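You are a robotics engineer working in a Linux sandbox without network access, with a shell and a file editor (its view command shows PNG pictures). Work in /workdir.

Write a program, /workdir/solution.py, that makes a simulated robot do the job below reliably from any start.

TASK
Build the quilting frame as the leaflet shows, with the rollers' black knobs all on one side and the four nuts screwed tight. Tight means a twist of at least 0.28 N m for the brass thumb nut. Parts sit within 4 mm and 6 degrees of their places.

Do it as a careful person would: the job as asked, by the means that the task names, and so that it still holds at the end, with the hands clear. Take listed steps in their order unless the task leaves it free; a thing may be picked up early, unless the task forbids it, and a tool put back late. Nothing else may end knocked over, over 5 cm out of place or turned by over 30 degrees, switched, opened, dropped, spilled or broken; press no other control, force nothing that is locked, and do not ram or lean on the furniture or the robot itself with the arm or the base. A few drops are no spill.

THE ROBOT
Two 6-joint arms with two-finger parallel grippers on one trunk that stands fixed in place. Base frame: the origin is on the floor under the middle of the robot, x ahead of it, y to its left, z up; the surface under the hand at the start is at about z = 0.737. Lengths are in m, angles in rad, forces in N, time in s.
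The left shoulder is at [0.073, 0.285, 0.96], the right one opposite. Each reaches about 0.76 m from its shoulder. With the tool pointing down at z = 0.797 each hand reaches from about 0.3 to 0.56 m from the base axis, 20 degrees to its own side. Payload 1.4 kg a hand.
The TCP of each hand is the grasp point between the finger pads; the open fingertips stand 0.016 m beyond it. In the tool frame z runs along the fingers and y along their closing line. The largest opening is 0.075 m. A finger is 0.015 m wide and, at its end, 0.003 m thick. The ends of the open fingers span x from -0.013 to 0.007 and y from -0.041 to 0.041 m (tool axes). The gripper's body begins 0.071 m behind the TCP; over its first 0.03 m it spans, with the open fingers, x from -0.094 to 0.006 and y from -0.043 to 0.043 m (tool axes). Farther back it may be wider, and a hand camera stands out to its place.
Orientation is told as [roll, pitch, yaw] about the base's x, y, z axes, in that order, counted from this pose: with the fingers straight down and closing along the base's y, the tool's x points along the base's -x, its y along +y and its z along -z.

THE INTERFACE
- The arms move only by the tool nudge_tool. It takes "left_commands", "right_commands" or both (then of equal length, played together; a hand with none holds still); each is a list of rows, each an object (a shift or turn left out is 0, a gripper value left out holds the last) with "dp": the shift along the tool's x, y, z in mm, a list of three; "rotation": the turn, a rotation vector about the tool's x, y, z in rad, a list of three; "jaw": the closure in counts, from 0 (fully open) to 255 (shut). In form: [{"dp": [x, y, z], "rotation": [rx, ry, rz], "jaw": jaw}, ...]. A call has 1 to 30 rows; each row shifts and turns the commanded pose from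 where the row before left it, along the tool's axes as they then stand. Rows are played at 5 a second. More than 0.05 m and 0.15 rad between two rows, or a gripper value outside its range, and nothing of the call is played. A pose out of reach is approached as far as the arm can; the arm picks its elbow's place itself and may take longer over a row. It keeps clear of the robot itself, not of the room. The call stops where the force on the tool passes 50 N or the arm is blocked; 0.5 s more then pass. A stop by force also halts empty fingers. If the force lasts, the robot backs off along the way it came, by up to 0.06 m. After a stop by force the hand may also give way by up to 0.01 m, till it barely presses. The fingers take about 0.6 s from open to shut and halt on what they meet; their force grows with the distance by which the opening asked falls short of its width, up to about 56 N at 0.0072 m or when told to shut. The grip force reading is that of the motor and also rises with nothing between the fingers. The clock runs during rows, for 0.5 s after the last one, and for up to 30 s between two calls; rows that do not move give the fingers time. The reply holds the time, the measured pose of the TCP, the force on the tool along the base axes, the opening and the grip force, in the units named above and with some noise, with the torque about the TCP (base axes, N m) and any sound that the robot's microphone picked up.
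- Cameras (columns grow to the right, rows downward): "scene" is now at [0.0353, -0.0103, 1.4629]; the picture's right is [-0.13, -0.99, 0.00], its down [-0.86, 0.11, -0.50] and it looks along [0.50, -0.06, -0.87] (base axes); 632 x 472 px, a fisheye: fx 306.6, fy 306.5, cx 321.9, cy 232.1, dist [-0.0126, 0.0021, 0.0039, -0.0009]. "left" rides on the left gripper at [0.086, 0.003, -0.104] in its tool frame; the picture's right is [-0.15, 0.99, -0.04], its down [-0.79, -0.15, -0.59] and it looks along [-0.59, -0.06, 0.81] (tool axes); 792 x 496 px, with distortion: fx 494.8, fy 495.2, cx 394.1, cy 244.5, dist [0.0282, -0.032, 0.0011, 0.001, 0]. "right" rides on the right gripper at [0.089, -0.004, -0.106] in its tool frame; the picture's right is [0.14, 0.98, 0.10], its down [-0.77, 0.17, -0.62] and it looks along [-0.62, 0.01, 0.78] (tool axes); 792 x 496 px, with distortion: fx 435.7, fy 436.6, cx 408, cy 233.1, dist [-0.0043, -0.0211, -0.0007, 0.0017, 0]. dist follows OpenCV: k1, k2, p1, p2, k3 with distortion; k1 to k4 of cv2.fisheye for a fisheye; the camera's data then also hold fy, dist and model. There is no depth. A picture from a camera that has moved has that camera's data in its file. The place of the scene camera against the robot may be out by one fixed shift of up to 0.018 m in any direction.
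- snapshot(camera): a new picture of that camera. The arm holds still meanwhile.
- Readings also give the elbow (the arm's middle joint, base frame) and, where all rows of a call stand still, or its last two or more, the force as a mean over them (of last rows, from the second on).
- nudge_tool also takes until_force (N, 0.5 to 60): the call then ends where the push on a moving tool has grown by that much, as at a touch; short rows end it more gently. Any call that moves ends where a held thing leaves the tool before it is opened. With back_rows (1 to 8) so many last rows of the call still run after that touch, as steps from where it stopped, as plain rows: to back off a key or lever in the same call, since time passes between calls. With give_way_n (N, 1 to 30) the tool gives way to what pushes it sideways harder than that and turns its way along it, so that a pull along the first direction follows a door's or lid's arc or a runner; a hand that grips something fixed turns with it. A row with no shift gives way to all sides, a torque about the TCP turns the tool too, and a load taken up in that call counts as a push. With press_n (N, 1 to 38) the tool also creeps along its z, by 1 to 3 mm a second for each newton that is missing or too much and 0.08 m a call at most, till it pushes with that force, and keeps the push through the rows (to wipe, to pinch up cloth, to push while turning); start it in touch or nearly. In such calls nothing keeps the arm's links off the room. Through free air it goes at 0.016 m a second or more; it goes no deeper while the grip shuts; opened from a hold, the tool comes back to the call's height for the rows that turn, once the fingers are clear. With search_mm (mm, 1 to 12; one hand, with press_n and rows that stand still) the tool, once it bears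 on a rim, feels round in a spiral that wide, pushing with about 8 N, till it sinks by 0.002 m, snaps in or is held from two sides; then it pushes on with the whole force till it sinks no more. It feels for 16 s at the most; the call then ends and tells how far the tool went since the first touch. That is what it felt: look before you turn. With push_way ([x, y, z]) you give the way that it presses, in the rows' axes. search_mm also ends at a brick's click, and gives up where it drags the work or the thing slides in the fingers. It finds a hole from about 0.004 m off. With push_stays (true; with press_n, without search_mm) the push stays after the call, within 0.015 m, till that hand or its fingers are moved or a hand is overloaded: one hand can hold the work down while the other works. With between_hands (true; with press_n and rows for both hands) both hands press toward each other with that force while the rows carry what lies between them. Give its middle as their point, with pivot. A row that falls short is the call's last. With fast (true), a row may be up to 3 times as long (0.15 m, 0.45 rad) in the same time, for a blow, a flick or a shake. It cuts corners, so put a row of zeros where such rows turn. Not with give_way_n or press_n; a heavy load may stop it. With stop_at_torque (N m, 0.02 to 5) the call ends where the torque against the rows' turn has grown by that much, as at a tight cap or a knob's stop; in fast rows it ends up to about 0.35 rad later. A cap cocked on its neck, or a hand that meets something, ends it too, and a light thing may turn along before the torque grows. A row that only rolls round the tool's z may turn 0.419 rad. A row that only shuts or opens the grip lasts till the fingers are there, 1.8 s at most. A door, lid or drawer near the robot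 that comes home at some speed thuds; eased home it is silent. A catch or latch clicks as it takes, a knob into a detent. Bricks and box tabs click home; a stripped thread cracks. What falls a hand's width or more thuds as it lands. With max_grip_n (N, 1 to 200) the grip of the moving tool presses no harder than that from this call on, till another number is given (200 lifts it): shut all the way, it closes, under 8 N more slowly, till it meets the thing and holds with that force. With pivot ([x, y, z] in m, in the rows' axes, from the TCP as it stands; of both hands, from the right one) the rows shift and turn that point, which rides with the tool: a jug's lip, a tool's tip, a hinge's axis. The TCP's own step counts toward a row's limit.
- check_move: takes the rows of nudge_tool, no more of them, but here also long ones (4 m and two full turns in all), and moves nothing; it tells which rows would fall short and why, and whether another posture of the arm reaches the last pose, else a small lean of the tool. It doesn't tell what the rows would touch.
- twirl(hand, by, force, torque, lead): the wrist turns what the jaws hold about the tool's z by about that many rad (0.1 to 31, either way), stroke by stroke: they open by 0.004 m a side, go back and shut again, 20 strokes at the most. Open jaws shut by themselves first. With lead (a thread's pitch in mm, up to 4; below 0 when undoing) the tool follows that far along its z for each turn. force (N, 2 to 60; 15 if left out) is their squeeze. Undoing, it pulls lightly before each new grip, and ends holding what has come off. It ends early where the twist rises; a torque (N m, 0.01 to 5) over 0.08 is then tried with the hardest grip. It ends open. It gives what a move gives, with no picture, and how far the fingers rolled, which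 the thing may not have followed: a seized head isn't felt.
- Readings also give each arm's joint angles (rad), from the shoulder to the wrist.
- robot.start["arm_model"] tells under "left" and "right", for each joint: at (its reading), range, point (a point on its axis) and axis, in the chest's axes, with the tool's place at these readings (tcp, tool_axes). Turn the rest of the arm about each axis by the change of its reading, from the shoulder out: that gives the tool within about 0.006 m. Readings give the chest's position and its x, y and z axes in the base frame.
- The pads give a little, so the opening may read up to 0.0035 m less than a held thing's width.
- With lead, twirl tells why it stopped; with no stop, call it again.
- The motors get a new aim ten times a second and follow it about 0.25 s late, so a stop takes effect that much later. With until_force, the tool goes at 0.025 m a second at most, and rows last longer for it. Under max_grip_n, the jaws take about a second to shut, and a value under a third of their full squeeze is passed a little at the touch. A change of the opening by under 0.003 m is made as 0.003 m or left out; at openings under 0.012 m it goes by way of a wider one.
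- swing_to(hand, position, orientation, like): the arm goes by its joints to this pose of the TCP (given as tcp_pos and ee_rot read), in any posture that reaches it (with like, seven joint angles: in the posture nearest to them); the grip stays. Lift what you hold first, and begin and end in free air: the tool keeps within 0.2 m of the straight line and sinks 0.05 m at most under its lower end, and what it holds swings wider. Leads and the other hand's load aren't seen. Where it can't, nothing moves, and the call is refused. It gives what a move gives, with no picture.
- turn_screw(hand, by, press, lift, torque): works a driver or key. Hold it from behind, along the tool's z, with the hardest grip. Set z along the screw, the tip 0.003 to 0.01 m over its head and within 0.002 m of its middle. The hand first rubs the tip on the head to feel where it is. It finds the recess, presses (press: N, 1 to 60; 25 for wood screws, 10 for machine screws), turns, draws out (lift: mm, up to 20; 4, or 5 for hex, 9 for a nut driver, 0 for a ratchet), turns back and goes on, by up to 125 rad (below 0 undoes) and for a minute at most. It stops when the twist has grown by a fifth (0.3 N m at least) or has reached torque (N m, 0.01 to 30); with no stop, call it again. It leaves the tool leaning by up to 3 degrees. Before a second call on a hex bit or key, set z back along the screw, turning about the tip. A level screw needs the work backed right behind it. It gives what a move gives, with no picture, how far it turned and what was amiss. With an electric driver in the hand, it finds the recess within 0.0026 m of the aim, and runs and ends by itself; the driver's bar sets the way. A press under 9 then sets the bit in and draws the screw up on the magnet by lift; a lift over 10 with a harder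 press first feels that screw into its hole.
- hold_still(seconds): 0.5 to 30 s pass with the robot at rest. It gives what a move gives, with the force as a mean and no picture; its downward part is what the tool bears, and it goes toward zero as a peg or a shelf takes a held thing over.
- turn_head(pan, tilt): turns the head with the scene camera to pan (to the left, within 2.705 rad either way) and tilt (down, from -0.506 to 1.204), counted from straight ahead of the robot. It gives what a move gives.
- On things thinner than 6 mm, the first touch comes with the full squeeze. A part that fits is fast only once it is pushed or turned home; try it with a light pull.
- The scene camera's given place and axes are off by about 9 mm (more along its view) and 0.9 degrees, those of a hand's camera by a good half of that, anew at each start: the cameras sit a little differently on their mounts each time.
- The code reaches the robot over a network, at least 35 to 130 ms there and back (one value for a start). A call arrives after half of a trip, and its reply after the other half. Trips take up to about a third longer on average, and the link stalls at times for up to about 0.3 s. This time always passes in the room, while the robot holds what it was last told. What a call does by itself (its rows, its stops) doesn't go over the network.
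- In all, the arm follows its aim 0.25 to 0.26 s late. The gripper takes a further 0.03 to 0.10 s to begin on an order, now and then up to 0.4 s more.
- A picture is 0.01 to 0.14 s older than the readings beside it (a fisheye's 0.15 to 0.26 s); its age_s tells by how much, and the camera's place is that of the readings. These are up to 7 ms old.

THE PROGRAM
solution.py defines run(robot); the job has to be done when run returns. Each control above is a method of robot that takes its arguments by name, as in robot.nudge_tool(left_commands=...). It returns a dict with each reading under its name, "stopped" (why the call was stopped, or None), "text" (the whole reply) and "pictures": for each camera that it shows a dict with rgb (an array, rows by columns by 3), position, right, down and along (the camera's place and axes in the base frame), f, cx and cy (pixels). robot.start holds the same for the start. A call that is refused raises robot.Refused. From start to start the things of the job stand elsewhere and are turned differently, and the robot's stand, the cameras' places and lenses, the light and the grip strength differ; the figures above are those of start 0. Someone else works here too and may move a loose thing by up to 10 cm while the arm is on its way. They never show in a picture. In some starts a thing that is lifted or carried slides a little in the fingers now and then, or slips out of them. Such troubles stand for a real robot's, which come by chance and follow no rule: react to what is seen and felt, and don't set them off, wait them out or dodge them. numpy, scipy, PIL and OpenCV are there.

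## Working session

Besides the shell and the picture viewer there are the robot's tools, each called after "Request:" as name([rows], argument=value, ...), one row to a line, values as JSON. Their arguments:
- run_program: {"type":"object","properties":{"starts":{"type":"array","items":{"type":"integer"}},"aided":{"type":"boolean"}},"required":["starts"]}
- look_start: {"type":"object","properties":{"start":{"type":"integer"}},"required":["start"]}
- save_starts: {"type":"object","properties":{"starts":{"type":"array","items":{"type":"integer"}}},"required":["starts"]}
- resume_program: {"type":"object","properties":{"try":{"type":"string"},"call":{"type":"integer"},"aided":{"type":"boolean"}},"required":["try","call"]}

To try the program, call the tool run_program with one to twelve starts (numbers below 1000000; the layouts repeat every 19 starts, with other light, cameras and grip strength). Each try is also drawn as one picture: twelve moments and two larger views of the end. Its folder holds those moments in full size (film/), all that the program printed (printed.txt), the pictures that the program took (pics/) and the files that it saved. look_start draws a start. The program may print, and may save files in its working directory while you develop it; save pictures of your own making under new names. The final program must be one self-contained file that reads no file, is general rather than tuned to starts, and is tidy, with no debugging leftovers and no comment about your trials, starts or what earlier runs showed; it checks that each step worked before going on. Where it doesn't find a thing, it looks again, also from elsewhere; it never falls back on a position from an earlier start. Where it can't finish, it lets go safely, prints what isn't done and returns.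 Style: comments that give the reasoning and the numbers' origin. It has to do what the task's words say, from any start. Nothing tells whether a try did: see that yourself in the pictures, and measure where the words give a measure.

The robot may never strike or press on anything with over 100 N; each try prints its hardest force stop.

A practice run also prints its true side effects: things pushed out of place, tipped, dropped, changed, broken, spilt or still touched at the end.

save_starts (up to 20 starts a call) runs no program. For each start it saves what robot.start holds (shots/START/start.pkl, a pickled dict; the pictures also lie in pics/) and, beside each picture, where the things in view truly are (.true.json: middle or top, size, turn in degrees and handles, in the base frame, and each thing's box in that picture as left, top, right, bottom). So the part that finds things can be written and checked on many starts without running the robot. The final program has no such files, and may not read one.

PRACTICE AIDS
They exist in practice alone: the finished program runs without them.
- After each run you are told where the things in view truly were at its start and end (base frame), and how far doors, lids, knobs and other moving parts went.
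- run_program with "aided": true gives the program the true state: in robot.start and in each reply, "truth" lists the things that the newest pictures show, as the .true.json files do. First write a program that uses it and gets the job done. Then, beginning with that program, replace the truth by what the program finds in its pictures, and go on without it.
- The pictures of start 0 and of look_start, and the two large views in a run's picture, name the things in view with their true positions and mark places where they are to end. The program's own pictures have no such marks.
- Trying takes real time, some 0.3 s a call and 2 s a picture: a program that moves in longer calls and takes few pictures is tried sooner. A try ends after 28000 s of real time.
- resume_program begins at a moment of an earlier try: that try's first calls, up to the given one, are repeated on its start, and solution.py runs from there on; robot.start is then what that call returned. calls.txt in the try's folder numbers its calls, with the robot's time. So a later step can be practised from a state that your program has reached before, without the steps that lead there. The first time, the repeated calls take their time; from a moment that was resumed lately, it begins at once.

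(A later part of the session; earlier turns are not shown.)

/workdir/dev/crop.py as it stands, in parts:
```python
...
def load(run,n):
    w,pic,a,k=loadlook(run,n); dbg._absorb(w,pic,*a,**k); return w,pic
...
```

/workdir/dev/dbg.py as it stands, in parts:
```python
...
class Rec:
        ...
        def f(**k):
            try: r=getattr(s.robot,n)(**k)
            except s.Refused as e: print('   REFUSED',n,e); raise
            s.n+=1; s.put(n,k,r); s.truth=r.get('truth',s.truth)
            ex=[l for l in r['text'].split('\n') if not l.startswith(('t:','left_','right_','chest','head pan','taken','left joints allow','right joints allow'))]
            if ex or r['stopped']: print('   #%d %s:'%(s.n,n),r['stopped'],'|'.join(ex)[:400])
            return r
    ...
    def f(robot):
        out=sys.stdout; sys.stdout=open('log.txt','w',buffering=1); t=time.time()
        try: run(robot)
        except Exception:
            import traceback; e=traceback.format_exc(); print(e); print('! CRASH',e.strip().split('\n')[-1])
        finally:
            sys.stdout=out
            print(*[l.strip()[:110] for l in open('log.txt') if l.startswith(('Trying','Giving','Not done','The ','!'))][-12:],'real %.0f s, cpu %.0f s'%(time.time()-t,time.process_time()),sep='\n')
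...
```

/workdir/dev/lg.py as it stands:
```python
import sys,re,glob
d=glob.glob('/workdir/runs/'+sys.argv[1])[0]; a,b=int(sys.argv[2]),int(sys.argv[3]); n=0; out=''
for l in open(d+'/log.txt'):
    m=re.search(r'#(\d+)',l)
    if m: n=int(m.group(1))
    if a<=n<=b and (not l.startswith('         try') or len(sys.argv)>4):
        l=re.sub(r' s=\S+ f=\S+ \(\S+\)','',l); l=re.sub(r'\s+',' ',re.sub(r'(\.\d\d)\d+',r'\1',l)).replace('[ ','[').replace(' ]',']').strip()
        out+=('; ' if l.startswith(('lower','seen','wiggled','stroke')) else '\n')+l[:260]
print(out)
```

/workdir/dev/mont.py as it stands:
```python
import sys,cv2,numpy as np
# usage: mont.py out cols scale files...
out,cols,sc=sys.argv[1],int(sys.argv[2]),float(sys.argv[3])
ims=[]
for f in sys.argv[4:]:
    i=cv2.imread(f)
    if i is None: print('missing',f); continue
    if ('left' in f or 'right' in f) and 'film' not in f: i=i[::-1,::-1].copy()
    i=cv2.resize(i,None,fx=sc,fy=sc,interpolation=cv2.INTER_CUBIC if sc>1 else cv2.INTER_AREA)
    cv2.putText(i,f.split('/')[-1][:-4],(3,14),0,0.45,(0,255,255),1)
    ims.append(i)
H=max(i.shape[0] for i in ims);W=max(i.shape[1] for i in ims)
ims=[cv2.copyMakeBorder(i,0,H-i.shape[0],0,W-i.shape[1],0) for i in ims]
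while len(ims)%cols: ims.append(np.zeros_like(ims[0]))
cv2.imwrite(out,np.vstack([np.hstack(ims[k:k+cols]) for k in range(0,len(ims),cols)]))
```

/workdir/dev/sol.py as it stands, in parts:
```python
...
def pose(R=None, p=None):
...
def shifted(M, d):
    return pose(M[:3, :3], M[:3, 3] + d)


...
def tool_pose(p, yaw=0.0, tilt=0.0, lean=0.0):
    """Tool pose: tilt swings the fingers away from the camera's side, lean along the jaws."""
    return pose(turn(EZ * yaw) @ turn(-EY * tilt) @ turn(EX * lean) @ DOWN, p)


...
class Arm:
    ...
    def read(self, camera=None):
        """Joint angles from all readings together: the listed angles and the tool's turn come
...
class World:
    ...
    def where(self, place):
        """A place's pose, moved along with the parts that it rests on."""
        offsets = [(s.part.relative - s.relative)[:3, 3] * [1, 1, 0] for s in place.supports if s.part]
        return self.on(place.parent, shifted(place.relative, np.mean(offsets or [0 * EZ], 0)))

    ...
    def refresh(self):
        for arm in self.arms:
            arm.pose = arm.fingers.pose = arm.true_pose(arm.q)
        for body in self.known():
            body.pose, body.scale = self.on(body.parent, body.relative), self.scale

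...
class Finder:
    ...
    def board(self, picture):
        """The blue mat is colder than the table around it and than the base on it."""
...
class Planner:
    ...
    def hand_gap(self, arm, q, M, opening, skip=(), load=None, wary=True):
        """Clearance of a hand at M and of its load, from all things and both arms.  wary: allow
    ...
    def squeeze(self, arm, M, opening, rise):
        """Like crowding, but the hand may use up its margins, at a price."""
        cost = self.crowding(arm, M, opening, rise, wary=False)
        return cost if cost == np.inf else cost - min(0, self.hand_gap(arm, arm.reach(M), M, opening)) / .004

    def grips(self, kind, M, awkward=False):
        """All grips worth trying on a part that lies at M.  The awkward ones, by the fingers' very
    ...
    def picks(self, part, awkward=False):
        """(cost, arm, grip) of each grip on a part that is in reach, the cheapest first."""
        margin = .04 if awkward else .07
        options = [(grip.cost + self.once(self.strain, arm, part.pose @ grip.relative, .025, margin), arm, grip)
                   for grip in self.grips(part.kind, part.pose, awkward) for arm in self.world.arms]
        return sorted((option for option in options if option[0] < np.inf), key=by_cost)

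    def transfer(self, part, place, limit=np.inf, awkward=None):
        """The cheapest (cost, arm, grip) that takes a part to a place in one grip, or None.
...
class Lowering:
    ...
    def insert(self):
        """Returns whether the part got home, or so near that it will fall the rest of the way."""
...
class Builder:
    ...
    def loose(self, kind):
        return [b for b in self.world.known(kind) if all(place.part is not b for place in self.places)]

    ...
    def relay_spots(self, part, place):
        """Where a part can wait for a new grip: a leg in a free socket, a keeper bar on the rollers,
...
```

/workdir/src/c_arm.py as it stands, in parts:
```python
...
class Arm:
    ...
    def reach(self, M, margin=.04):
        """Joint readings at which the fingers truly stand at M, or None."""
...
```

```bash
cd /workdir && python dev/lg.py 032_start118 215 240 all | cut -c1-200 | head -50; echo ...; python dev/lg.py 032_start118 335 365 all | cut -c1-220 | head -40; ls runs/032_start118/dbg/*.jpg | tail -22 | xargs -n1 basename | tr '\n' ' '
```

```text
look #217 right cam 1.8mm 0.19deg bas1:0.89/56[-0.4 1.4 0.][-0. -0. 0.]
look #219 right cam 0.1mm 0.06deg leg4:0.64/21
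look #225 right cam 0.8mm 0.01deg leg2:0.84/59 leg4:0.62/11
#226 nudge_tool: stopped in row 6 (right hand): the held thing left the tool; the commanded pose is now the measured one stopped in row 6 (right hand): the held thing left the tool; the commanded pose
Trying again, as the right arm stopped: stopped in row 6 (right hand): the held thing left the tool; the commanded pose is now the measured one.
look #231 scene cam 0.3mm 0.03deg
look #232 scene cam 0.1mm 0.01deg
look #235 right cam 0.5mm 0.22deg
try leg [0.47, -0.39, 0.77] [0.25, 60.7, -34.01] True
try leg [0.47, -0.39, 0.77] [0.24, 60.7, -34.47] True
try leg [0.54, -0.38, 0.77] [0.28, 67.49, -34.44] True
try leg [0.54, -0.38, 0.77] [0.28, 67.49, -34.42] True
try leg [0.65, -0.12, 0.77] [0.19, 52.05, -34.42] True
try leg [0.65, -0.12, 0.77] [0.19, 52.05, -34.4] True
try leg [0.51, -0.13, 0.77] [0.07, 63.91, -59.06] False
try leg [0.51, -0.13, 0.77] [0.07, 63.91, -59.08] False
try leg [0.45, -0.39, 0.75] [0.2, 39.98, -32.55] True
try leg [0.39, -0.36, 0.75] [0.31, 40.44, -24.73] True
try leg [0.44, -0.39, 0.76] [0.13, 50.8, -35.32] True
try leg [0.38, -0.36, 0.76] [0.25, 38.6, -24.51] True
...

look #336 left cam 0.3mm 0.05deg
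look #337 right cam 0.6mm 0.32deg leg5:0.83/50; seen -0.3
look #341 right cam 0.6mm 0.18deg
sits [0. -0.1 0.5 3.6 -14.2 1.1] 0.75
look #348 scene cam 0.3mm 0.02deg boa0:0.63/246 leg5:0.58/36
look #351 right cam 0.6mm 0.17deg
try leg [0.47, -0.38, 0.77] [0.26, 60.7, -32.62] True
try leg [0.47, -0.38, 0.77] [0.26, 60.7, -32.62] True
try leg [0.54, -0.38, 0.77] [0.26, 60.27, -31.27] True
try leg [0.54, -0.38, 0.77] [0.26, 60.27, -31.26] True
try leg [0.60, -0.37, 0.77] [0.13, 64.71, -41.81] True
try leg [0.60, -0.37, 0.77] [0.13, 64.71, -41.83] True
try leg [0.67, -0.37, 0.77] [0.14, 24.4, -20.46] True
try leg [0.67, -0.37, 0.77] [0.14, 24.4, -20.47] True
try leg [0.51, -0.13, 0.77] [0.09, 64.19, -56.43] False
try leg [0.51, -0.13, 0.77] [0.09, 64.19, -56.25] False
try leg [0.44, -0.39, 0.75] [0.17, 50.3, -30.41] True
try leg [0.39, -0.36, 0.75] [0.27, 42.02, -24.94] True
try leg [0.44, -0.39, 0.76] [0.21, 53.31, -34.04] True
try leg [0.39, -0.36, 0.76] [0.46, 31.25, -9.52] True
look #355 left cam 0.8mm 0.05deg
try leg [0.51, -0.13, 0.77] [0.0, 0.0, 0.0] False
try leg [0.51, -0.13, 0.77] [0.0, 0.0, 0.0] False
try leg [0.30, -0.06, 0.75] [0.08, 58.2, -49.91] True
try leg [0.28, -0.01, 0.75] [0.3, 45.49, -28.96] True
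try leg [0.30, -0.05, 0.76] [0.08, 59.6, -53.45] True
try leg [0.27, -0.00, 0.76] [0.29, 45.08, -31.17] True
try leg [0.33, -0.14, 0.75] [0.2, 61.6, -37.58] True
try leg [0.27, 0.38, 0.75] [0.05, 45.5, -46.44] True
try leg [0.29, 0.43, 0.75] [0.49, 7.5, 4.73] True
try leg [0.27, 0.37, 0.76] [0.04, 41.05, -44.76] True
try leg [0.29, 0.43, 0.76] [0.77, 10.05, 10.19] True
look #357 left cam 0.3mm 0.09deg
try leg [0.23, 0.40, 0.75] [0.08, 46.84, -49.07] True
try leg [0.28, 0.44, 0.75] [0.15, 41.91, -30.77] True
try leg [0.23, 0.39, 0.76] [0.07, 48.04, -49.59] True
try leg [0.27, 0.43, 0.76] [0.12, 44.57, -36.51] True
try leg [0.28, 0.35, 0.75] [0.05, 50.02, -54.3] True
try leg [0.29, 0.40, 0.75] [0.11, 49.03, -47.38] True
0337.jpg 0341.jpg 0348.jpg 0351.jpg 0355.jpg 0357.jpg 0361.jpg 0366.jpg 0369.jpg 0372.jpg 0375.jpg 0377.jpg 0380.jpg 0382.jpg 0385.jpg 0387.jpg 0390.jpg 0392.jpg 0395.jpg 0397.jpg 0400.jpg 0402.jpg 
```

```bash
cd /workdir && python dev/lg.py 032_start118 226 335 all | grep -v "try" | cut -c1-170 | head -22; grep "try leg" runs/032_start118/log.txt | awk -F'[][]' '{split($4,a,","); if (a[3]>0) print}' | head; D=runs/032_start118/dbg; python dev/mont.py pics/a.png 2 1 $D/0225.jpg $D/0235.jpg $D/0351.jpg $D/0355.jpg
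```

```text
#226 nudge_tool: stopped in row 6 (right hand): the held thing left the tool; the commanded pose is now the measured one stopped in row 6 (right hand): the held thing lef
Trying again, as the right arm stopped: stopped in row 6 (right hand): the held thing left the tool; the commanded pose is now the measured one.
look #231 scene cam 0.3mm 0.03deg
look #232 scene cam 0.1mm 0.01deg
look #235 right cam 0.5mm 0.22deg
look #241 left cam 1.9mm 0.24deg bas1:0.64/82
look #245 right cam 0.4mm 0.07deg
TAKE leg 1 right True 45.00 0.02
look #251 right cam 0.7mm 0.22deg leg5:0.64/38
look #254 right cam 0.9mm 0.17deg
look #260 right cam 0.3mm 0.09deg leg4:0.81/54 leg5:0.59/16
look #264 left cam 0.8mm 0.23deg leg3:0.51/11 leg4:0.86/27
look #265 right cam 0.2mm 0.09deg leg4:0.74/57
look #267 left cam 0.0mm 0.01deg leg3:0.53/11 leg4:0.86/25
look #268 right cam 0.3mm 0.04deg leg4:0.74/56
look #270 left cam 0.1mm 0.02deg leg3:0.53/11 leg4:0.84/24
look #271 right cam 0.3mm 0.02deg leg4:0.72/56
dip 14.5; wiggled 3.3; lower -3.0 0.2
look #275 left cam 0.8mm 0.08deg leg3:0.56/11 leg4:0.80/12
look #276 right cam 0.8mm 0.09deg leg4:0.72/55; seen 0.8
look #280 right cam 0.9mm 0.05deg
         try leg [0.216, 0.386, 0.754] [0.47, 8.2, 1.23] True
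         try leg [0.214, 0.381, 0.764] [0.57, 7.05, 2.69] True
         try leg [0.296, 0.438, 0.754] [0.49, 7.5, 4.73] True
         try leg [0.293, 0.434, 0.764] [0.77, 10.05, 10.19] True
         try leg [0.434, -0.389, 0.764] [0.71, 72.98, 15.94] True
         try leg [0.382, -0.363, 0.764] [0.48, 39.2, 2.69] True
```

View /workdir/pics/a.png

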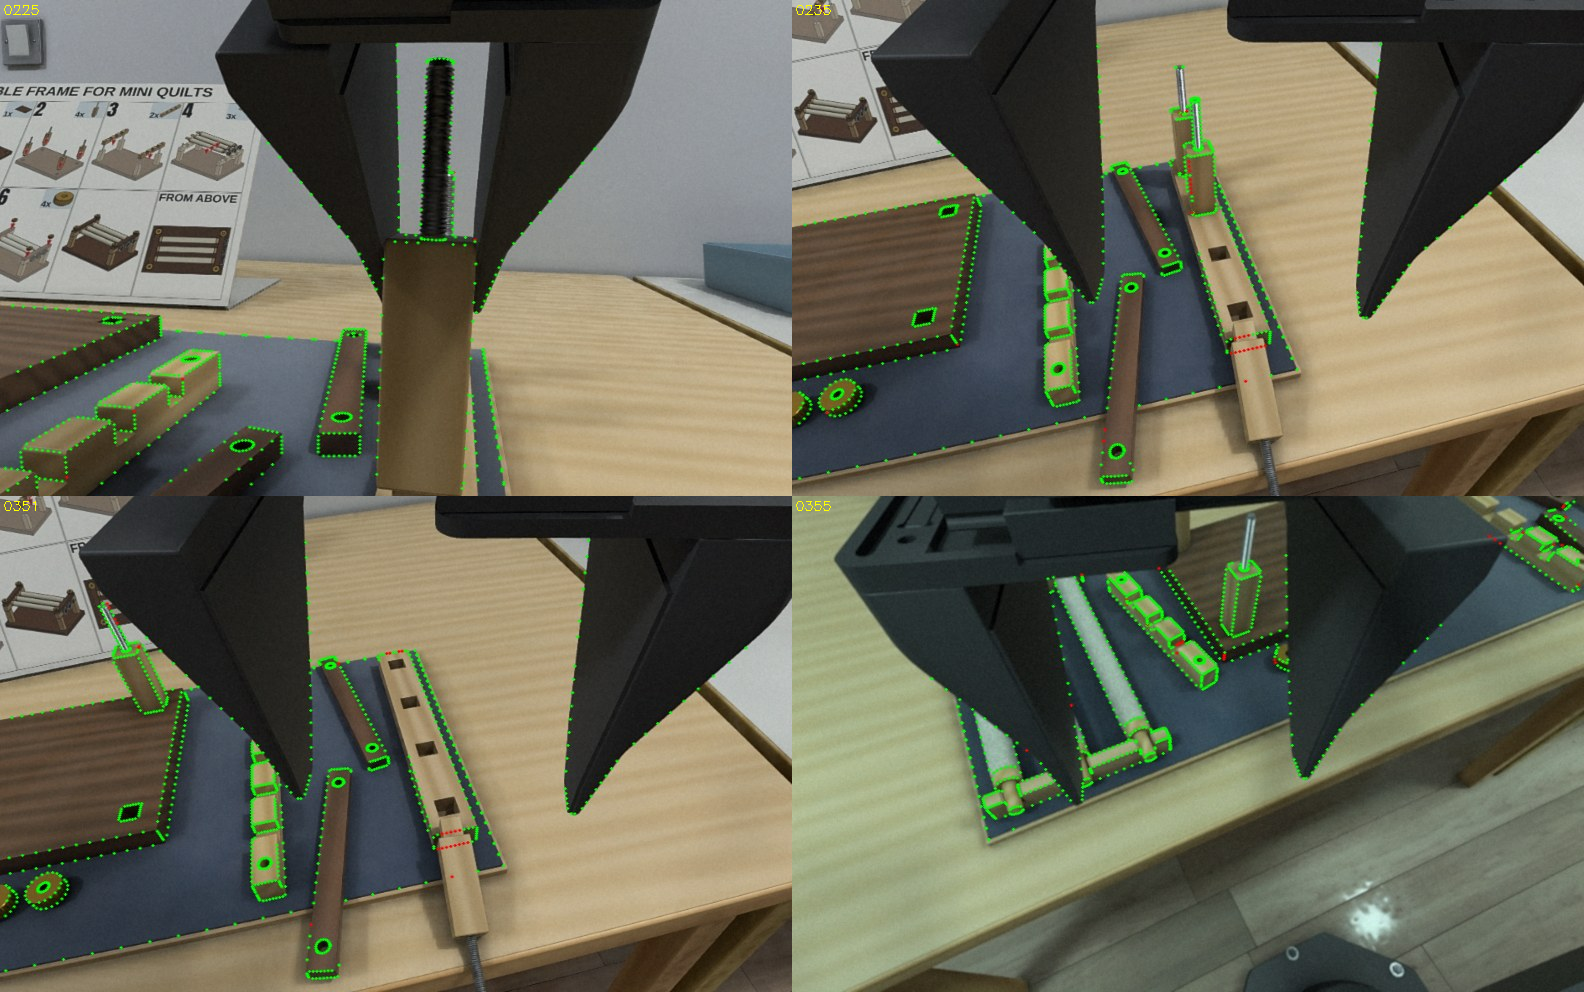

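```bash
cd /workdir && cat > /tmp/t1.py <<'EOF'
import sys; sys.path.insert(0,'/workdir/dev')
from crop import *
w,pic=load('032_start118',402); B=w.builder; P=B.planner
for a in w.arms: print(a.name,a.pose[:3,3]*1000)
leg=B.loose('leg')[0]; print(leg.pose[:3,3]*1000, leg.pose[:3,:3]*100, leg.marks, w.board.pose[:3,3]*1000)
for a in w.arms:
    a.q=a.reach(tool_pose([.25,.5*a.side,.99],.8*a.side)); 
w.refresh()
pk=P.picks(leg,True); print(len(P.grips('leg',leg.pose,True)),len(pk))
ok=[(c+P.squeeze(a,leg.pose@g.relative,g.opening,.025),a.name,g.width,np.arccos(-(leg.pose@g.relative)[2,2])/DEG) for c,a,g in pk]
print([tuple(np.round(x,3) if not isinstance(x,str) else x for x in o) for o in sorted(ok)[:5]])
place=B.places[3]
t=time.time(); sp=B.relay_spots(leg,place); print(len(sp),time.time()-t)
for s in sp[:30]:
    M=w.where(s); f=P.transfer(leg,s,np.inf,pk); print(M[:3,3]*1000,M[:3,2],f and round(f[0],1))
EOF
python /tmp/t1.py 2>&1 | sed 's/np.float64//g'; cat src/c_arm.py
```

```text
left [249.2 498.2 990.4]
right [ 358.5 -360.6  976.1]
[ 442.2 -387.3  774.8] [[  33.6   -0.4  -94.2]
 [  -0.9 -100.     0.1]
 [ -94.2    0.8  -33.6]] ((0.8249400984395541), (16.661321313095428), (7.833648581005694)) [542.9 -12.8 751.7]
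240 101
[((inf), 'right', (0.007), (0.437)), ((inf), 'right', (0.007), (7.513)), ((inf), 'right', (0.007), (7.513)), ((inf), 'right', (0.007), (13.675)), ((inf), 'right', (0.007), (14.546))]
24 1.5652709007263184
[ 461.6 -207.1  762.9] [ 1.   0.1 -0. ] None
[ 534.2 -201.1  762.9] [-1.  -0.1  0. ] None
[ 534.2 -201.1  762.9] [ 1.   0.1 -0. ] None
[ 433.5 -162.5  762.9] [ 0.9 -0.4 -0. ] None
[498.4 -63.4 781.6] [ 1.   0.1 -0. ] None
[498.4 -63.4 781.6] [ 0.4  0.9 -0. ] None
[ 429.6 -116.   762.9] [ 0.1 -1.   0. ] None
[ 485.8 -205.1  762.9] [-0.6  0.8  0. ] None
[548.7 -82.7 781.6] [ 0.8  0.6 -0. ] None
[518.7 -14.8 781.6] [ 0.8  0.6 -0. ] None
[ 435.4 -185.8  762.9] [-0.1  1.  -0. ] None
[ 590.3 -290.2  762.9] [ 0.8  0.6 -0. ] None
[ 582.6 -197.   762.9] [ 0.9 -0.4 -0. ] None
[ 606.8 -195.   762.9] [-1.  -0.1  0. ] None
[490.6  29.7 781.6] [ 1.   0.1 -0. ] None
[ 576.8 -127.2  781.6] [ 0.4  0.9 -0. ] None
[569.1 -34.1 781.6] [ 0.8  0.6 -0. ] None
[494.5 -16.9 781.6] [ 0.6 -0.8 -0. ] None
[490.6  29.7 781.6] [ 0.1 -1.   0. ] None
[548.7 -82.7 781.6] [-0.1  1.  -0. ] None
[597.1 -78.6 781.6] [-1.  -0.1  0. ] None
[541.   10.4 781.6] [-0.4 -0.9  0. ] None
[ 576.8 -127.2  781.6] [-0.6  0.8  0. ] None
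[546.8 -59.4 781.6] [ 0.6 -0.8 -0. ] None
# ------------------------------------------------------------------------------------------
# Arms
# ------------------------------------------------------------------------------------------
class Trouble(Exception):
    """A step did not work out; the caller looks again and tries anew."""


class NoWay(Trouble):
    """An arm cannot get to a pose; it has not moved."""


JOINTS = [0, 1, 3, 4, 5, 6]  # the readings list seven angles, of which the third is fixed
# Measured on these arms, shoulder to wrist.  A joint slides only while its aim leads it, by a
# sum of four terms (rad): a fixed one and one for the way it moves, then the change of both
# per N m by which gravity's torque exceeds the usual.  Each arm learns its own as it goes.
LEADS = 1e-3 * np.array([[0, -3, 0, 0, 0, 0], [7, 26, 18, 23, 18, 17], [0, -.5, 0, -4, 0, 0], [0, 1, 1, 0, 0, 0]])
LEADS_SPREAD = 1e-3 * np.array([[2, 5, 5, 5, 3, 3], [2, 4, 4, 4, 3, 3], [0, 1, 1, 8, 8, 0], [0, 1.5, 1.5, 5, 0, 0]])
USUAL_TORQUE = np.array([0, 9, 5.4, .7, 0, 0])
STIFFNESS = np.array([80, 80, 80, 12, 12, 12])       # of the servos, N m / rad
JITTER = np.array([.45, .45, .45, 2, 2, 2]) * 1e-3   # each new aim of the tool is off by this much
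BACKLASH = 2.5e-3
# Prior spread of what separates an arm's readings from the truth: its mount (shift, turn),
# the joints' zero points, their sag per N m of gravity and their backlash, the fingers' place
# on the wrist, a remainder that holds only for the present posture, and the camera's place on
# the hand (shift, turn).
ARM_ERRORS = 1e-3 * np.array([4, 4, 3, 10, 12, 8] + [12, 15, 20, 25, 25, 15] + [0, 2, 4, 10, 10, 5]
                             + [1.2] * 6 + [1, .5, 1] + [.8, .8, .9, 2.5, 2.5, 2.5] + [4, 4, 6, 6, 6, 6])
REMAINDER, CAMERA = slice(27, 33), slice(33, 39)
USUAL_BACKLASH = np.array([2.7, 1.5, .8, 2, 2.6, 2.2]) * 1e-3


class Link:
    """The robot, with its newest readings."""

    def __init__(self, robot):
        self.robot, self.reading = robot, robot.start
        self.adrift = set()  # the arms whose commanded pose is not known

    def call(self, name, **arguments):
        try:
            reply = getattr(self.robot, name)(**arguments)
        except self.robot.Refused as refusal:
            raise Trouble(f'{name} was refused: {refusal}') from None
        if 'left_tcp_pos' in reply:
            self.reading = reply
        if reply.get('stopped') or 'out of reach' in reply['text']:
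            self.adrift = {'left', 'right'}  # a stop of one arm also resets the other's aim
        return reply


class Arm:
    """Kinematics, the errors of the readings, and motion that makes up for joint friction."""

    def __init__(self, link, name, slot):
        self.link, self.name, self.slot = link, name, slot
        self.side = 1 if name == 'left' else -1
        start = link.reading
        model = start['arm_model'][name]
        chest = pose(np.array(start['chest axes']).T, start['chest position'])
        self.zero = np.array(model['at'])[JOINTS]
        self.limits = np.array(model['range'])[JOINTS]
        self.points = apply(chest, model['point'])[JOINTS]
        self.axes = np.array([unit(chest[:3, :3] @ model['axis'][j]) for j in JOINTS])
        home = chest @ pose(np.array(model['tool_axes']).T, model['tcp'])
        self.home = pose(Rotation.from_matrix(home[:3, :3]).as_matrix(), home[:3, 3])
        self.measure_links()
        self.camera = inverse(self.home) @ Picture(start['pictures'][name]).read
        self.errors = np.zeros(len(ARM_ERRORS))
        self.q = self.zero.copy()       # joint angles as read
        self.aim = self.home.copy()     # the commanded pose, which the rows move
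        self.aim_q = self.zero.copy()
        self.play = np.zeros(6)         # the side of its backlash at which each joint rests
        self.leads, self.leads_P = LEADS.ravel(), np.diag(LEADS_SPREAD.ravel() ** 2)
        self.pose = self.home.copy()    # the fingers' true pose; kept by World.refresh
        self.fingers = Body('fingers', solids=finger_shapes(self.opening))
        self.fingers.parent, self.fingers.relative = self, np.eye(4)
        self.held, self.calibrated = None, False

    # --- kinematics
    def chain(self, q):
        """Tool pose, and each joint's point and axis."""
        R, p, points, axes = np.eye(3), np.zeros(3), [], []
        for point, axis, angle in zip(self.points, self.axes, q - self.zero):
            points.append(R @ point + p)
            axes.append(R @ axis)
            R = R @ turn(axis * angle)
            p = points[-1] - R @ point
        return pose(R, p) @ self.home, np.array(points), np.array(axes)

    def jacobian(self, q, point=(0, 0, 0)):
        """Twist of a point of the tool for each joint."""
        tool, points, axes = self.chain(q)
        return np.vstack([np.cross(axes, apply(tool, point) - points).T, axes.T])

    def measure_links(self):
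        """Link lengths, from the posture with the upper arm upright and the tool hanging."""
        tool, P, A = self.chain(np.array([0, 0, 1, 1, 1, 0]) * np.pi / 2)
        self.wrist = apply(inverse(tool), [P[5, 0], P[5, 1], P[4, 2]])
        self.foot, self.shoulder = P[0, :2], (P[1, 0] - P[0, 0], P[1, 2])
        self.lengths = (P[2, 2] - P[1, 2], norm(P[3] - P[2]), P[3, 2] - P[4, 2])
        self.crook = np.arctan2(P[3, 2] - P[2, 2], P[3, 0] - P[2, 0])
        self.signs = np.sign([A[0, 2], A[4, 0], A[5, 2]])

    def solve(self, M):
        """Joint angles that read as the pose M, in closed form: joints 2 to 4 are parallel and
        the wrist's centre lies in their plane.  None if the arm is too short."""
        upper, fore, drop = self.lengths
        centre = apply(M, self.wrist)
        out = centre[:2] - self.foot
        heading = np.arctan2(out[1], out[0])
        Q = turn(-EZ * heading) @ M[:3, :3] @ DOWN
        pitch, lean = np.arctan2(Q[0, 2], Q[2, 2]), np.arcsin(np.clip(-Q[1, 2], -1, 1))
        x = np.hypot(*out) + drop * np.sin(pitch) - self.shoulder[0]
        z = centre[2] + drop * np.cos(pitch) - self.shoulder[1]
        cosine = (x * x + z * z - upper ** 2 - fore ** 2) / (2 * upper * fore)
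        if abs(cosine) >= 1:
            return None
        bend = np.arccos(cosine)
        q2 = np.arctan2(x, z) - np.arctan2(fore * np.sin(bend), upper + fore * cosine)
        q3 = bend + self.crook
        return np.array([heading * self.signs[0], q2, q3, pitch - q2 - q3 + np.pi,
                         np.pi / 2 + lean * self.signs[1], np.arctan2(Q[1, 0], Q[1, 1]) * self.signs[2]])

    def room(self, q):
        """Least angle left to a joint's end or to an elbow too straight to steer."""
        if q is None:
            return -1.0
        return min((q - self.limits[:, 0]).min(), (self.limits[:, 1] - q).min(),
                   (q[2] - self.crook - .2) / 2)

    def joint_errors(self, q):
        """For each joint the factors of its three errors: 1, gravity's torque, backlash side."""
        tool, P, A = self.chain(q)
        middles = np.array([(P[1] + P[2]) / 2, (P[2] + P[3]) / 2, (P[3] + P[4]) / 2, P[5],
                            apply(tool, [-.03, 0, -.11])])
        weights = np.array([12, 9, 4.5, 4, 7])  # N, rough: the filter scales them
        torque = np.zeros(6)
        for j in range(1, 6):
            moment = weights[j - 1:] @ (middles[j - 1:] - P[j])
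            torque[j] = moment[0] * A[j, 1] - moment[1] * A[j, 0]
        return np.array([np.ones(6), torque, -self.play])

    def true_pose(self, q):
        e = self.errors
        q = q + (self.joint_errors(q) * e[6:24].reshape(3, 6)).sum(0) - USUAL_BACKLASH * self.play
        M = turned(self.chain(q)[0], e[3:6], self.points[0])
        return nudged(shifted(M, e[:3] + M[:3, :3] @ e[24:27]), e[REMAINDER])

    def error_jacobian(self):
        """Twist of the fingers for each of the arm's errors (the camera's own move nothing)."""
        J = self.jacobian(self.q)
        return np.hstack([lever(self.pose[:3, 3] - self.points[0]),
                          *(J * factor for factor in self.joint_errors(self.q)),
                          lever(np.zeros(3), self.pose[:3, :3])[:, :3], np.eye(6), np.zeros((6, 6))])

    def reach(self, M, margin=.04):
        """Joint readings at which the fingers truly stand at M, or None."""
        asked = M
        for _ in range(2):
            q = self.solve(asked)
            if q is None:
                return None
            asked = nudged(asked, difference(M, self.true_pose(q)))
        q = self.solve(asked)
        return q if self.room(q) > margin else None

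    # --- readings
    def value(self, name):
        return np.array(self.link.reading[f'{self.name}_{name}'])

    @property
    def opening(self):
        return float(self.value('grip_width'))

    def read(self, camera=None):
        """Joint angles from all readings together: the listed angles and the tool's turn come
        in steps of 0.1 degrees, a picture's axes and the positions much finer."""
        listed = self.value('joint angles')[JOINTS]
        if camera is None:
            R = Rotation.from_euler('xyz', self.value('ee_rot')).as_matrix() @ DOWN
            tool, fine = pose(R, self.value('tcp_pos')), 1
        else:
            tool, fine = camera @ inverse(self.camera), 4
        weights = np.array([8, 8, 8, fine, fine, fine])
        J = self.jacobian(listed) * weights[:, None]
        miss = difference(tool, self.chain(listed)[0]) * weights
        q = listed + np.linalg.solve(J.T @ J + np.eye(6), J.T @ miss)
        self.play = np.clip(self.play + (q - self.q) / BACKLASH, -1, 1)
        self.q = q

    # --- motion
    def nudge(self, rows, **options):
        reply = self.link.call('nudge_tool', **{self.name + '_commands': rows}, **options)
        self.read()
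        return reply

    def anchor(self):
        """Set the commanded pose to where the tool stands."""
        self.aim, self.aim_q = self.chain(self.q)[0], self.q.copy()
        self.link.adrift.discard(self.name)
        angles = Rotation.from_matrix(self.aim[:3, :3] @ DOWN).as_euler('xyz')
        self.link.call('swing_to', hand=self.name, position=self.aim[:3, 3].tolist(),
                       orientation=angles.tolist(), like=self.value('joint angles').tolist())
        self.read()

    def rows_to(self, aim_q):
        """Rows that bring the commanded pose to these joint angles, within a row's limits."""
        aim_q = np.clip(aim_q, self.limits[:, 0] + .01, self.limits[:, 1] - .01)
        step = difference(self.chain(aim_q)[0], self.aim)
        count = int(max(norm(step[:3]) / .04, norm(step[3:]) / .14)) + 1
        rows = []
        for q in np.linspace(self.aim_q, aim_q, count + 1)[1:]:
            M = self.chain(q)[0]
            D = inverse(self.aim) @ M
            rows.append({'dp': (D[:3, 3] / MM).tolist(), 'rotation': turn_of(D).tolist()})
            self.aim = M
        self.aim_q = aim_q
        return rows

    def command(self, aims, **options):
        """Play joint aims, then a row at rest for the wrist to finish creeping."""
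        rows = [row for q in aims for row in self.rows_to(q)] + [{'dp': [0, 0, 0]}]
        for i in range(0, len(rows), 30):
            try:
                reply = self.nudge(rows[i:i + 30], **options)
            except Trouble:
                self.link.adrift.add(self.name)
                raise
            if self.name in self.link.adrift:
                raise Trouble(f'the {self.name} arm stopped: {reply["stopped"] or "out of reach"}')

    def lead_terms(self, q, way):
        """The matrix that turns self.leads into each joint's lead."""
        load = self.joint_errors(q)[1] - USUAL_TORQUE
        return np.hstack([np.diag(factor) for factor in (np.ones(6), way, load, way * load)])

    def jitter(self):
        """The joints' share of the aim's jitter; ten times the usual with a nearly straight elbow."""
        return np.linalg.inv(self.jacobian(self.q)) * JITTER

    def follow(self, path, force=None):
        """Go through joint readings, each joint's aim leading it enough to overcome friction.
        force: given when the tool is in touch, what it is to exert (base axes)."""
        if self.name in self.link.adrift:
            self.anchor()
        start, way, aims = self.q.copy(), np.zeros(6), []
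        turning_point = start.copy()
        for q in path:
            moves = abs(q - turning_point) > 1e-3
            way = np.where(moves, np.sign(q - turning_point), way)
            turning_point = np.where(moves, q, turning_point)
            push = 0 if force is None else self.jacobian(q)[:3].T @ force / STIFFNESS
            aims.append(q + self.lead_terms(q, way) @ self.leads + push)
        self.command(aims)
        lately = way * (path[-1] - (path[-4] if len(path) > 3 else start))
        self.play = np.where(lately > .012, way, self.play)
        self.leads_P[:6, :6] += np.diag(LEADS_SPREAD[0] ** 2) * np.clip(abs(self.q - start).max() / 2, .01, .25)
        if force is None:
            self.learn(way, lately > (len(path) > 1) * 3 * norm(self.jitter(), axis=1))

    def learn(self, way, slid):
        """A joint that slid right to its stop shows the lead that it needs."""
        H, jitter = self.lead_terms(self.q, way)[slid], self.jitter()[slid]
        surprise = (self.aim_q - self.q)[slid] - H @ self.leads
        S = H @ self.leads_P @ H.T + jitter @ jitter.T + np.eye(len(H)) * 1.5e-3 ** 2
        if slid.any():
            outlier = max(1, surprise @ np.linalg.solve(S, surprise) / (4 * len(H)))
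            gain = self.leads_P @ H.T @ np.linalg.inv(S * outlier)
            self.leads, self.leads_P = self.leads + gain @ surprise, self.leads_P - gain @ H @ self.leads_P

    def line(self, goal, step=.012, start=None):
        """Joint readings along the straight way to a true pose; None where out of reach."""
        start = self.true_pose(self.q) if start is None else start
        twist = difference(goal, start)
        count = int(max(norm(twist[:3]), .2 * norm(twist[3:])) / step) + 1
        path = [self.reach(nudged(start, twist * (i + 1) / count), .015) for i in range(count)]
        return None if any(q is None for q in path) else path

    def move(self, goal, step=.012, force=None):
        path = self.line(goal, step)
        if path is None:
            raise Trouble(f'the {self.name} arm does not reach {goal[:3, 3].round(3)}')
        self.follow(path, force)

    def settle(self, goal, point, within, tries, slant=EZ):
        """Correct until a point of the tool lies within so many mm and mrad of the goal, and
        return the miss.  Every joint that moves errs a little, so only those worth it are moved.
        slant: the direction, with z = 1, along which a miss counts as one of height."""
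        allowed, offset = np.array(within) * 1e-3, pose(p=point)
        measure = (np.eye(6) - np.outer(np.r_[slant - EZ, 0, 0, 0], np.eye(6)[2])) / allowed[:, None]
        draws = np.random.default_rng(0).normal(size=(2, 100, 6))
        for attempt in range(tries + 1):
            miss = measure @ difference(goal @ offset, self.true_pose(self.q) @ offset)
            if abs(miss).max() < 1 + attempt / tries / 2 or attempt == tries:
                break
            J, jitter = measure @ self.jacobian(self.q, point), self.jitter()
            errors, band = draws[0] @ jitter.T + draws[1] * LEADS_SPREAD[0] / 3, self.leads[6:12]
            options = []
            for chosen in list(itertools.product((0, 1), repeat=6))[1:]:
                A = J * chosen
                step = np.linalg.solve(A.T @ A + np.eye(6) / .06 ** 2, A.T @ miss)
                slack = USUAL_BACKLASH * (np.sign(step) - self.play) * chosen
                lead = step + slack + np.sign(step) * band + errors
                moved = lead - lead.clip(-band - abs(slack), band + abs(slack))
                options.append((((miss - moved @ J.T) ** 2).mean(), [self.q + step + slack]))
            # Near full stretch the jitter does no harm to joints that all slide along with it:
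            # fold the arm by a millimetre or two, and come out again.
            fold = 3 * jitter @ unit(jitter[2]) * [0, 1, 1, 1, 0, 0]
            end = self.q + step + USUAL_BACKLASH * (np.sign(np.where(fold, -fold, step)) - self.play)
            options.append((1.5 * ((errors @ J.T) ** 2).mean(), [end + fold, end]))
            self.follow(min(options, key=by_cost)[1])
        return miss * allowed

    def jaws(self, opening, force=200):
        counts = int(np.clip(round(255 * (1 - opening / .075)), 0, 255))
        self.nudge([{'jaw': counts}], max_grip_n=force)
```

```bash
cd /workdir && cat > /tmp/t2.py <<'EOF'
exec(open('/tmp/t1.py').read().split("ok=[")[0])
import collections
print(collections.Counter((a.name,round(g.width,3)) for c,a,g in pk))
print(collections.Counter(round(g.width,3) for g in P.grips('leg',leg.pose,True)))
for c,a,g in [p for p in pk if p[2].width>.02][:12]:
    M=leg.pose@g.relative
    print(round(c,2),M[:3,3]*1000,M[:3,2],[round(1000*P.hand_gap(a,a.reach(M),shifted(M,h*EZ),g.opening,sk,wary=False),1) for h in (0,.01) for sk in ((),(leg,),(leg,w.board))])
EOF
python /tmp/t2.py 2>&1 | sed 's/np.float64//g' | tail -15
```

```text
240 101
Counter({('right', (0.007)): 63, ('right', (0.022)): 38})
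Counter({(0.007): 150, (0.022): 90})
0.0 [ 386.  -387.2  755.4] [ 0.3 -0.  -1. ] [(-6.5), (-6.5), (-6.5), (3.5), (3.5), (3.5)]
0.02 [ 386.1 -387.2  754.9] [ 0.1 -0.  -1. ] [(-6.5), (-6.5), (-6.5), (3.5), (3.5), (3.5)]
0.02 [ 385.9 -387.2  755.6] [ 0.4 -0.  -0.9] [(-6.5), (-6.5), (-6.5), (3.5), (3.5), (3.5)]
0.06 [ 391.3 -387.2  757.2] [ 0.3 -0.  -1. ] [(-4.6), (-4.6), (-4.6), (5.4), (5.4), (5.4)]
0.07 [ 386.1 -387.2  754.1] [-0. -0. -1.] [(-6.5), (-6.5), (-6.5), (3.5), (3.5), (3.5)]
0.07 [ 385.8 -387.2  755.5] [ 0.5 -0.  -0.9] [(-6.5), (-6.5), (-6.5), (3.5), (3.5), (3.5)]
0.08 [ 391.4 -387.2  756.8] [ 0.1 -0.  -1. ] [(-4.6), (-4.6), (-4.6), (5.4), (5.4), (5.4)]
0.08 [ 391.2 -387.2  757.4] [ 0.4 -0.  -0.9] [(-4.6), (-4.6), (-4.6), (5.4), (5.4), (5.4)]
0.13 [ 391.4 -387.2  756. ] [-0. -0. -1.] [(-4.6), (-4.6), (-4.6), (5.4), (5.4), (5.4)]
0.13 [ 391.1 -387.2  757.3] [ 0.5 -0.  -0.9] [(-4.6), (-4.6), (-4.6), (5.4), (5.4), (5.4)]
0.14 [ 398.4 -387.2  759.8] [ 0.3 -0.  -1. ] [(-2.1), (-2.1), (-2.1), (7.9), (7.9), (7.9)]
0.15 [ 386.1 -387.2  754.3] [-0.1 -0.  -1. ] [(-6.5), (-6.5), (-6.5), (3.5), (3.5), (3.5)]
```

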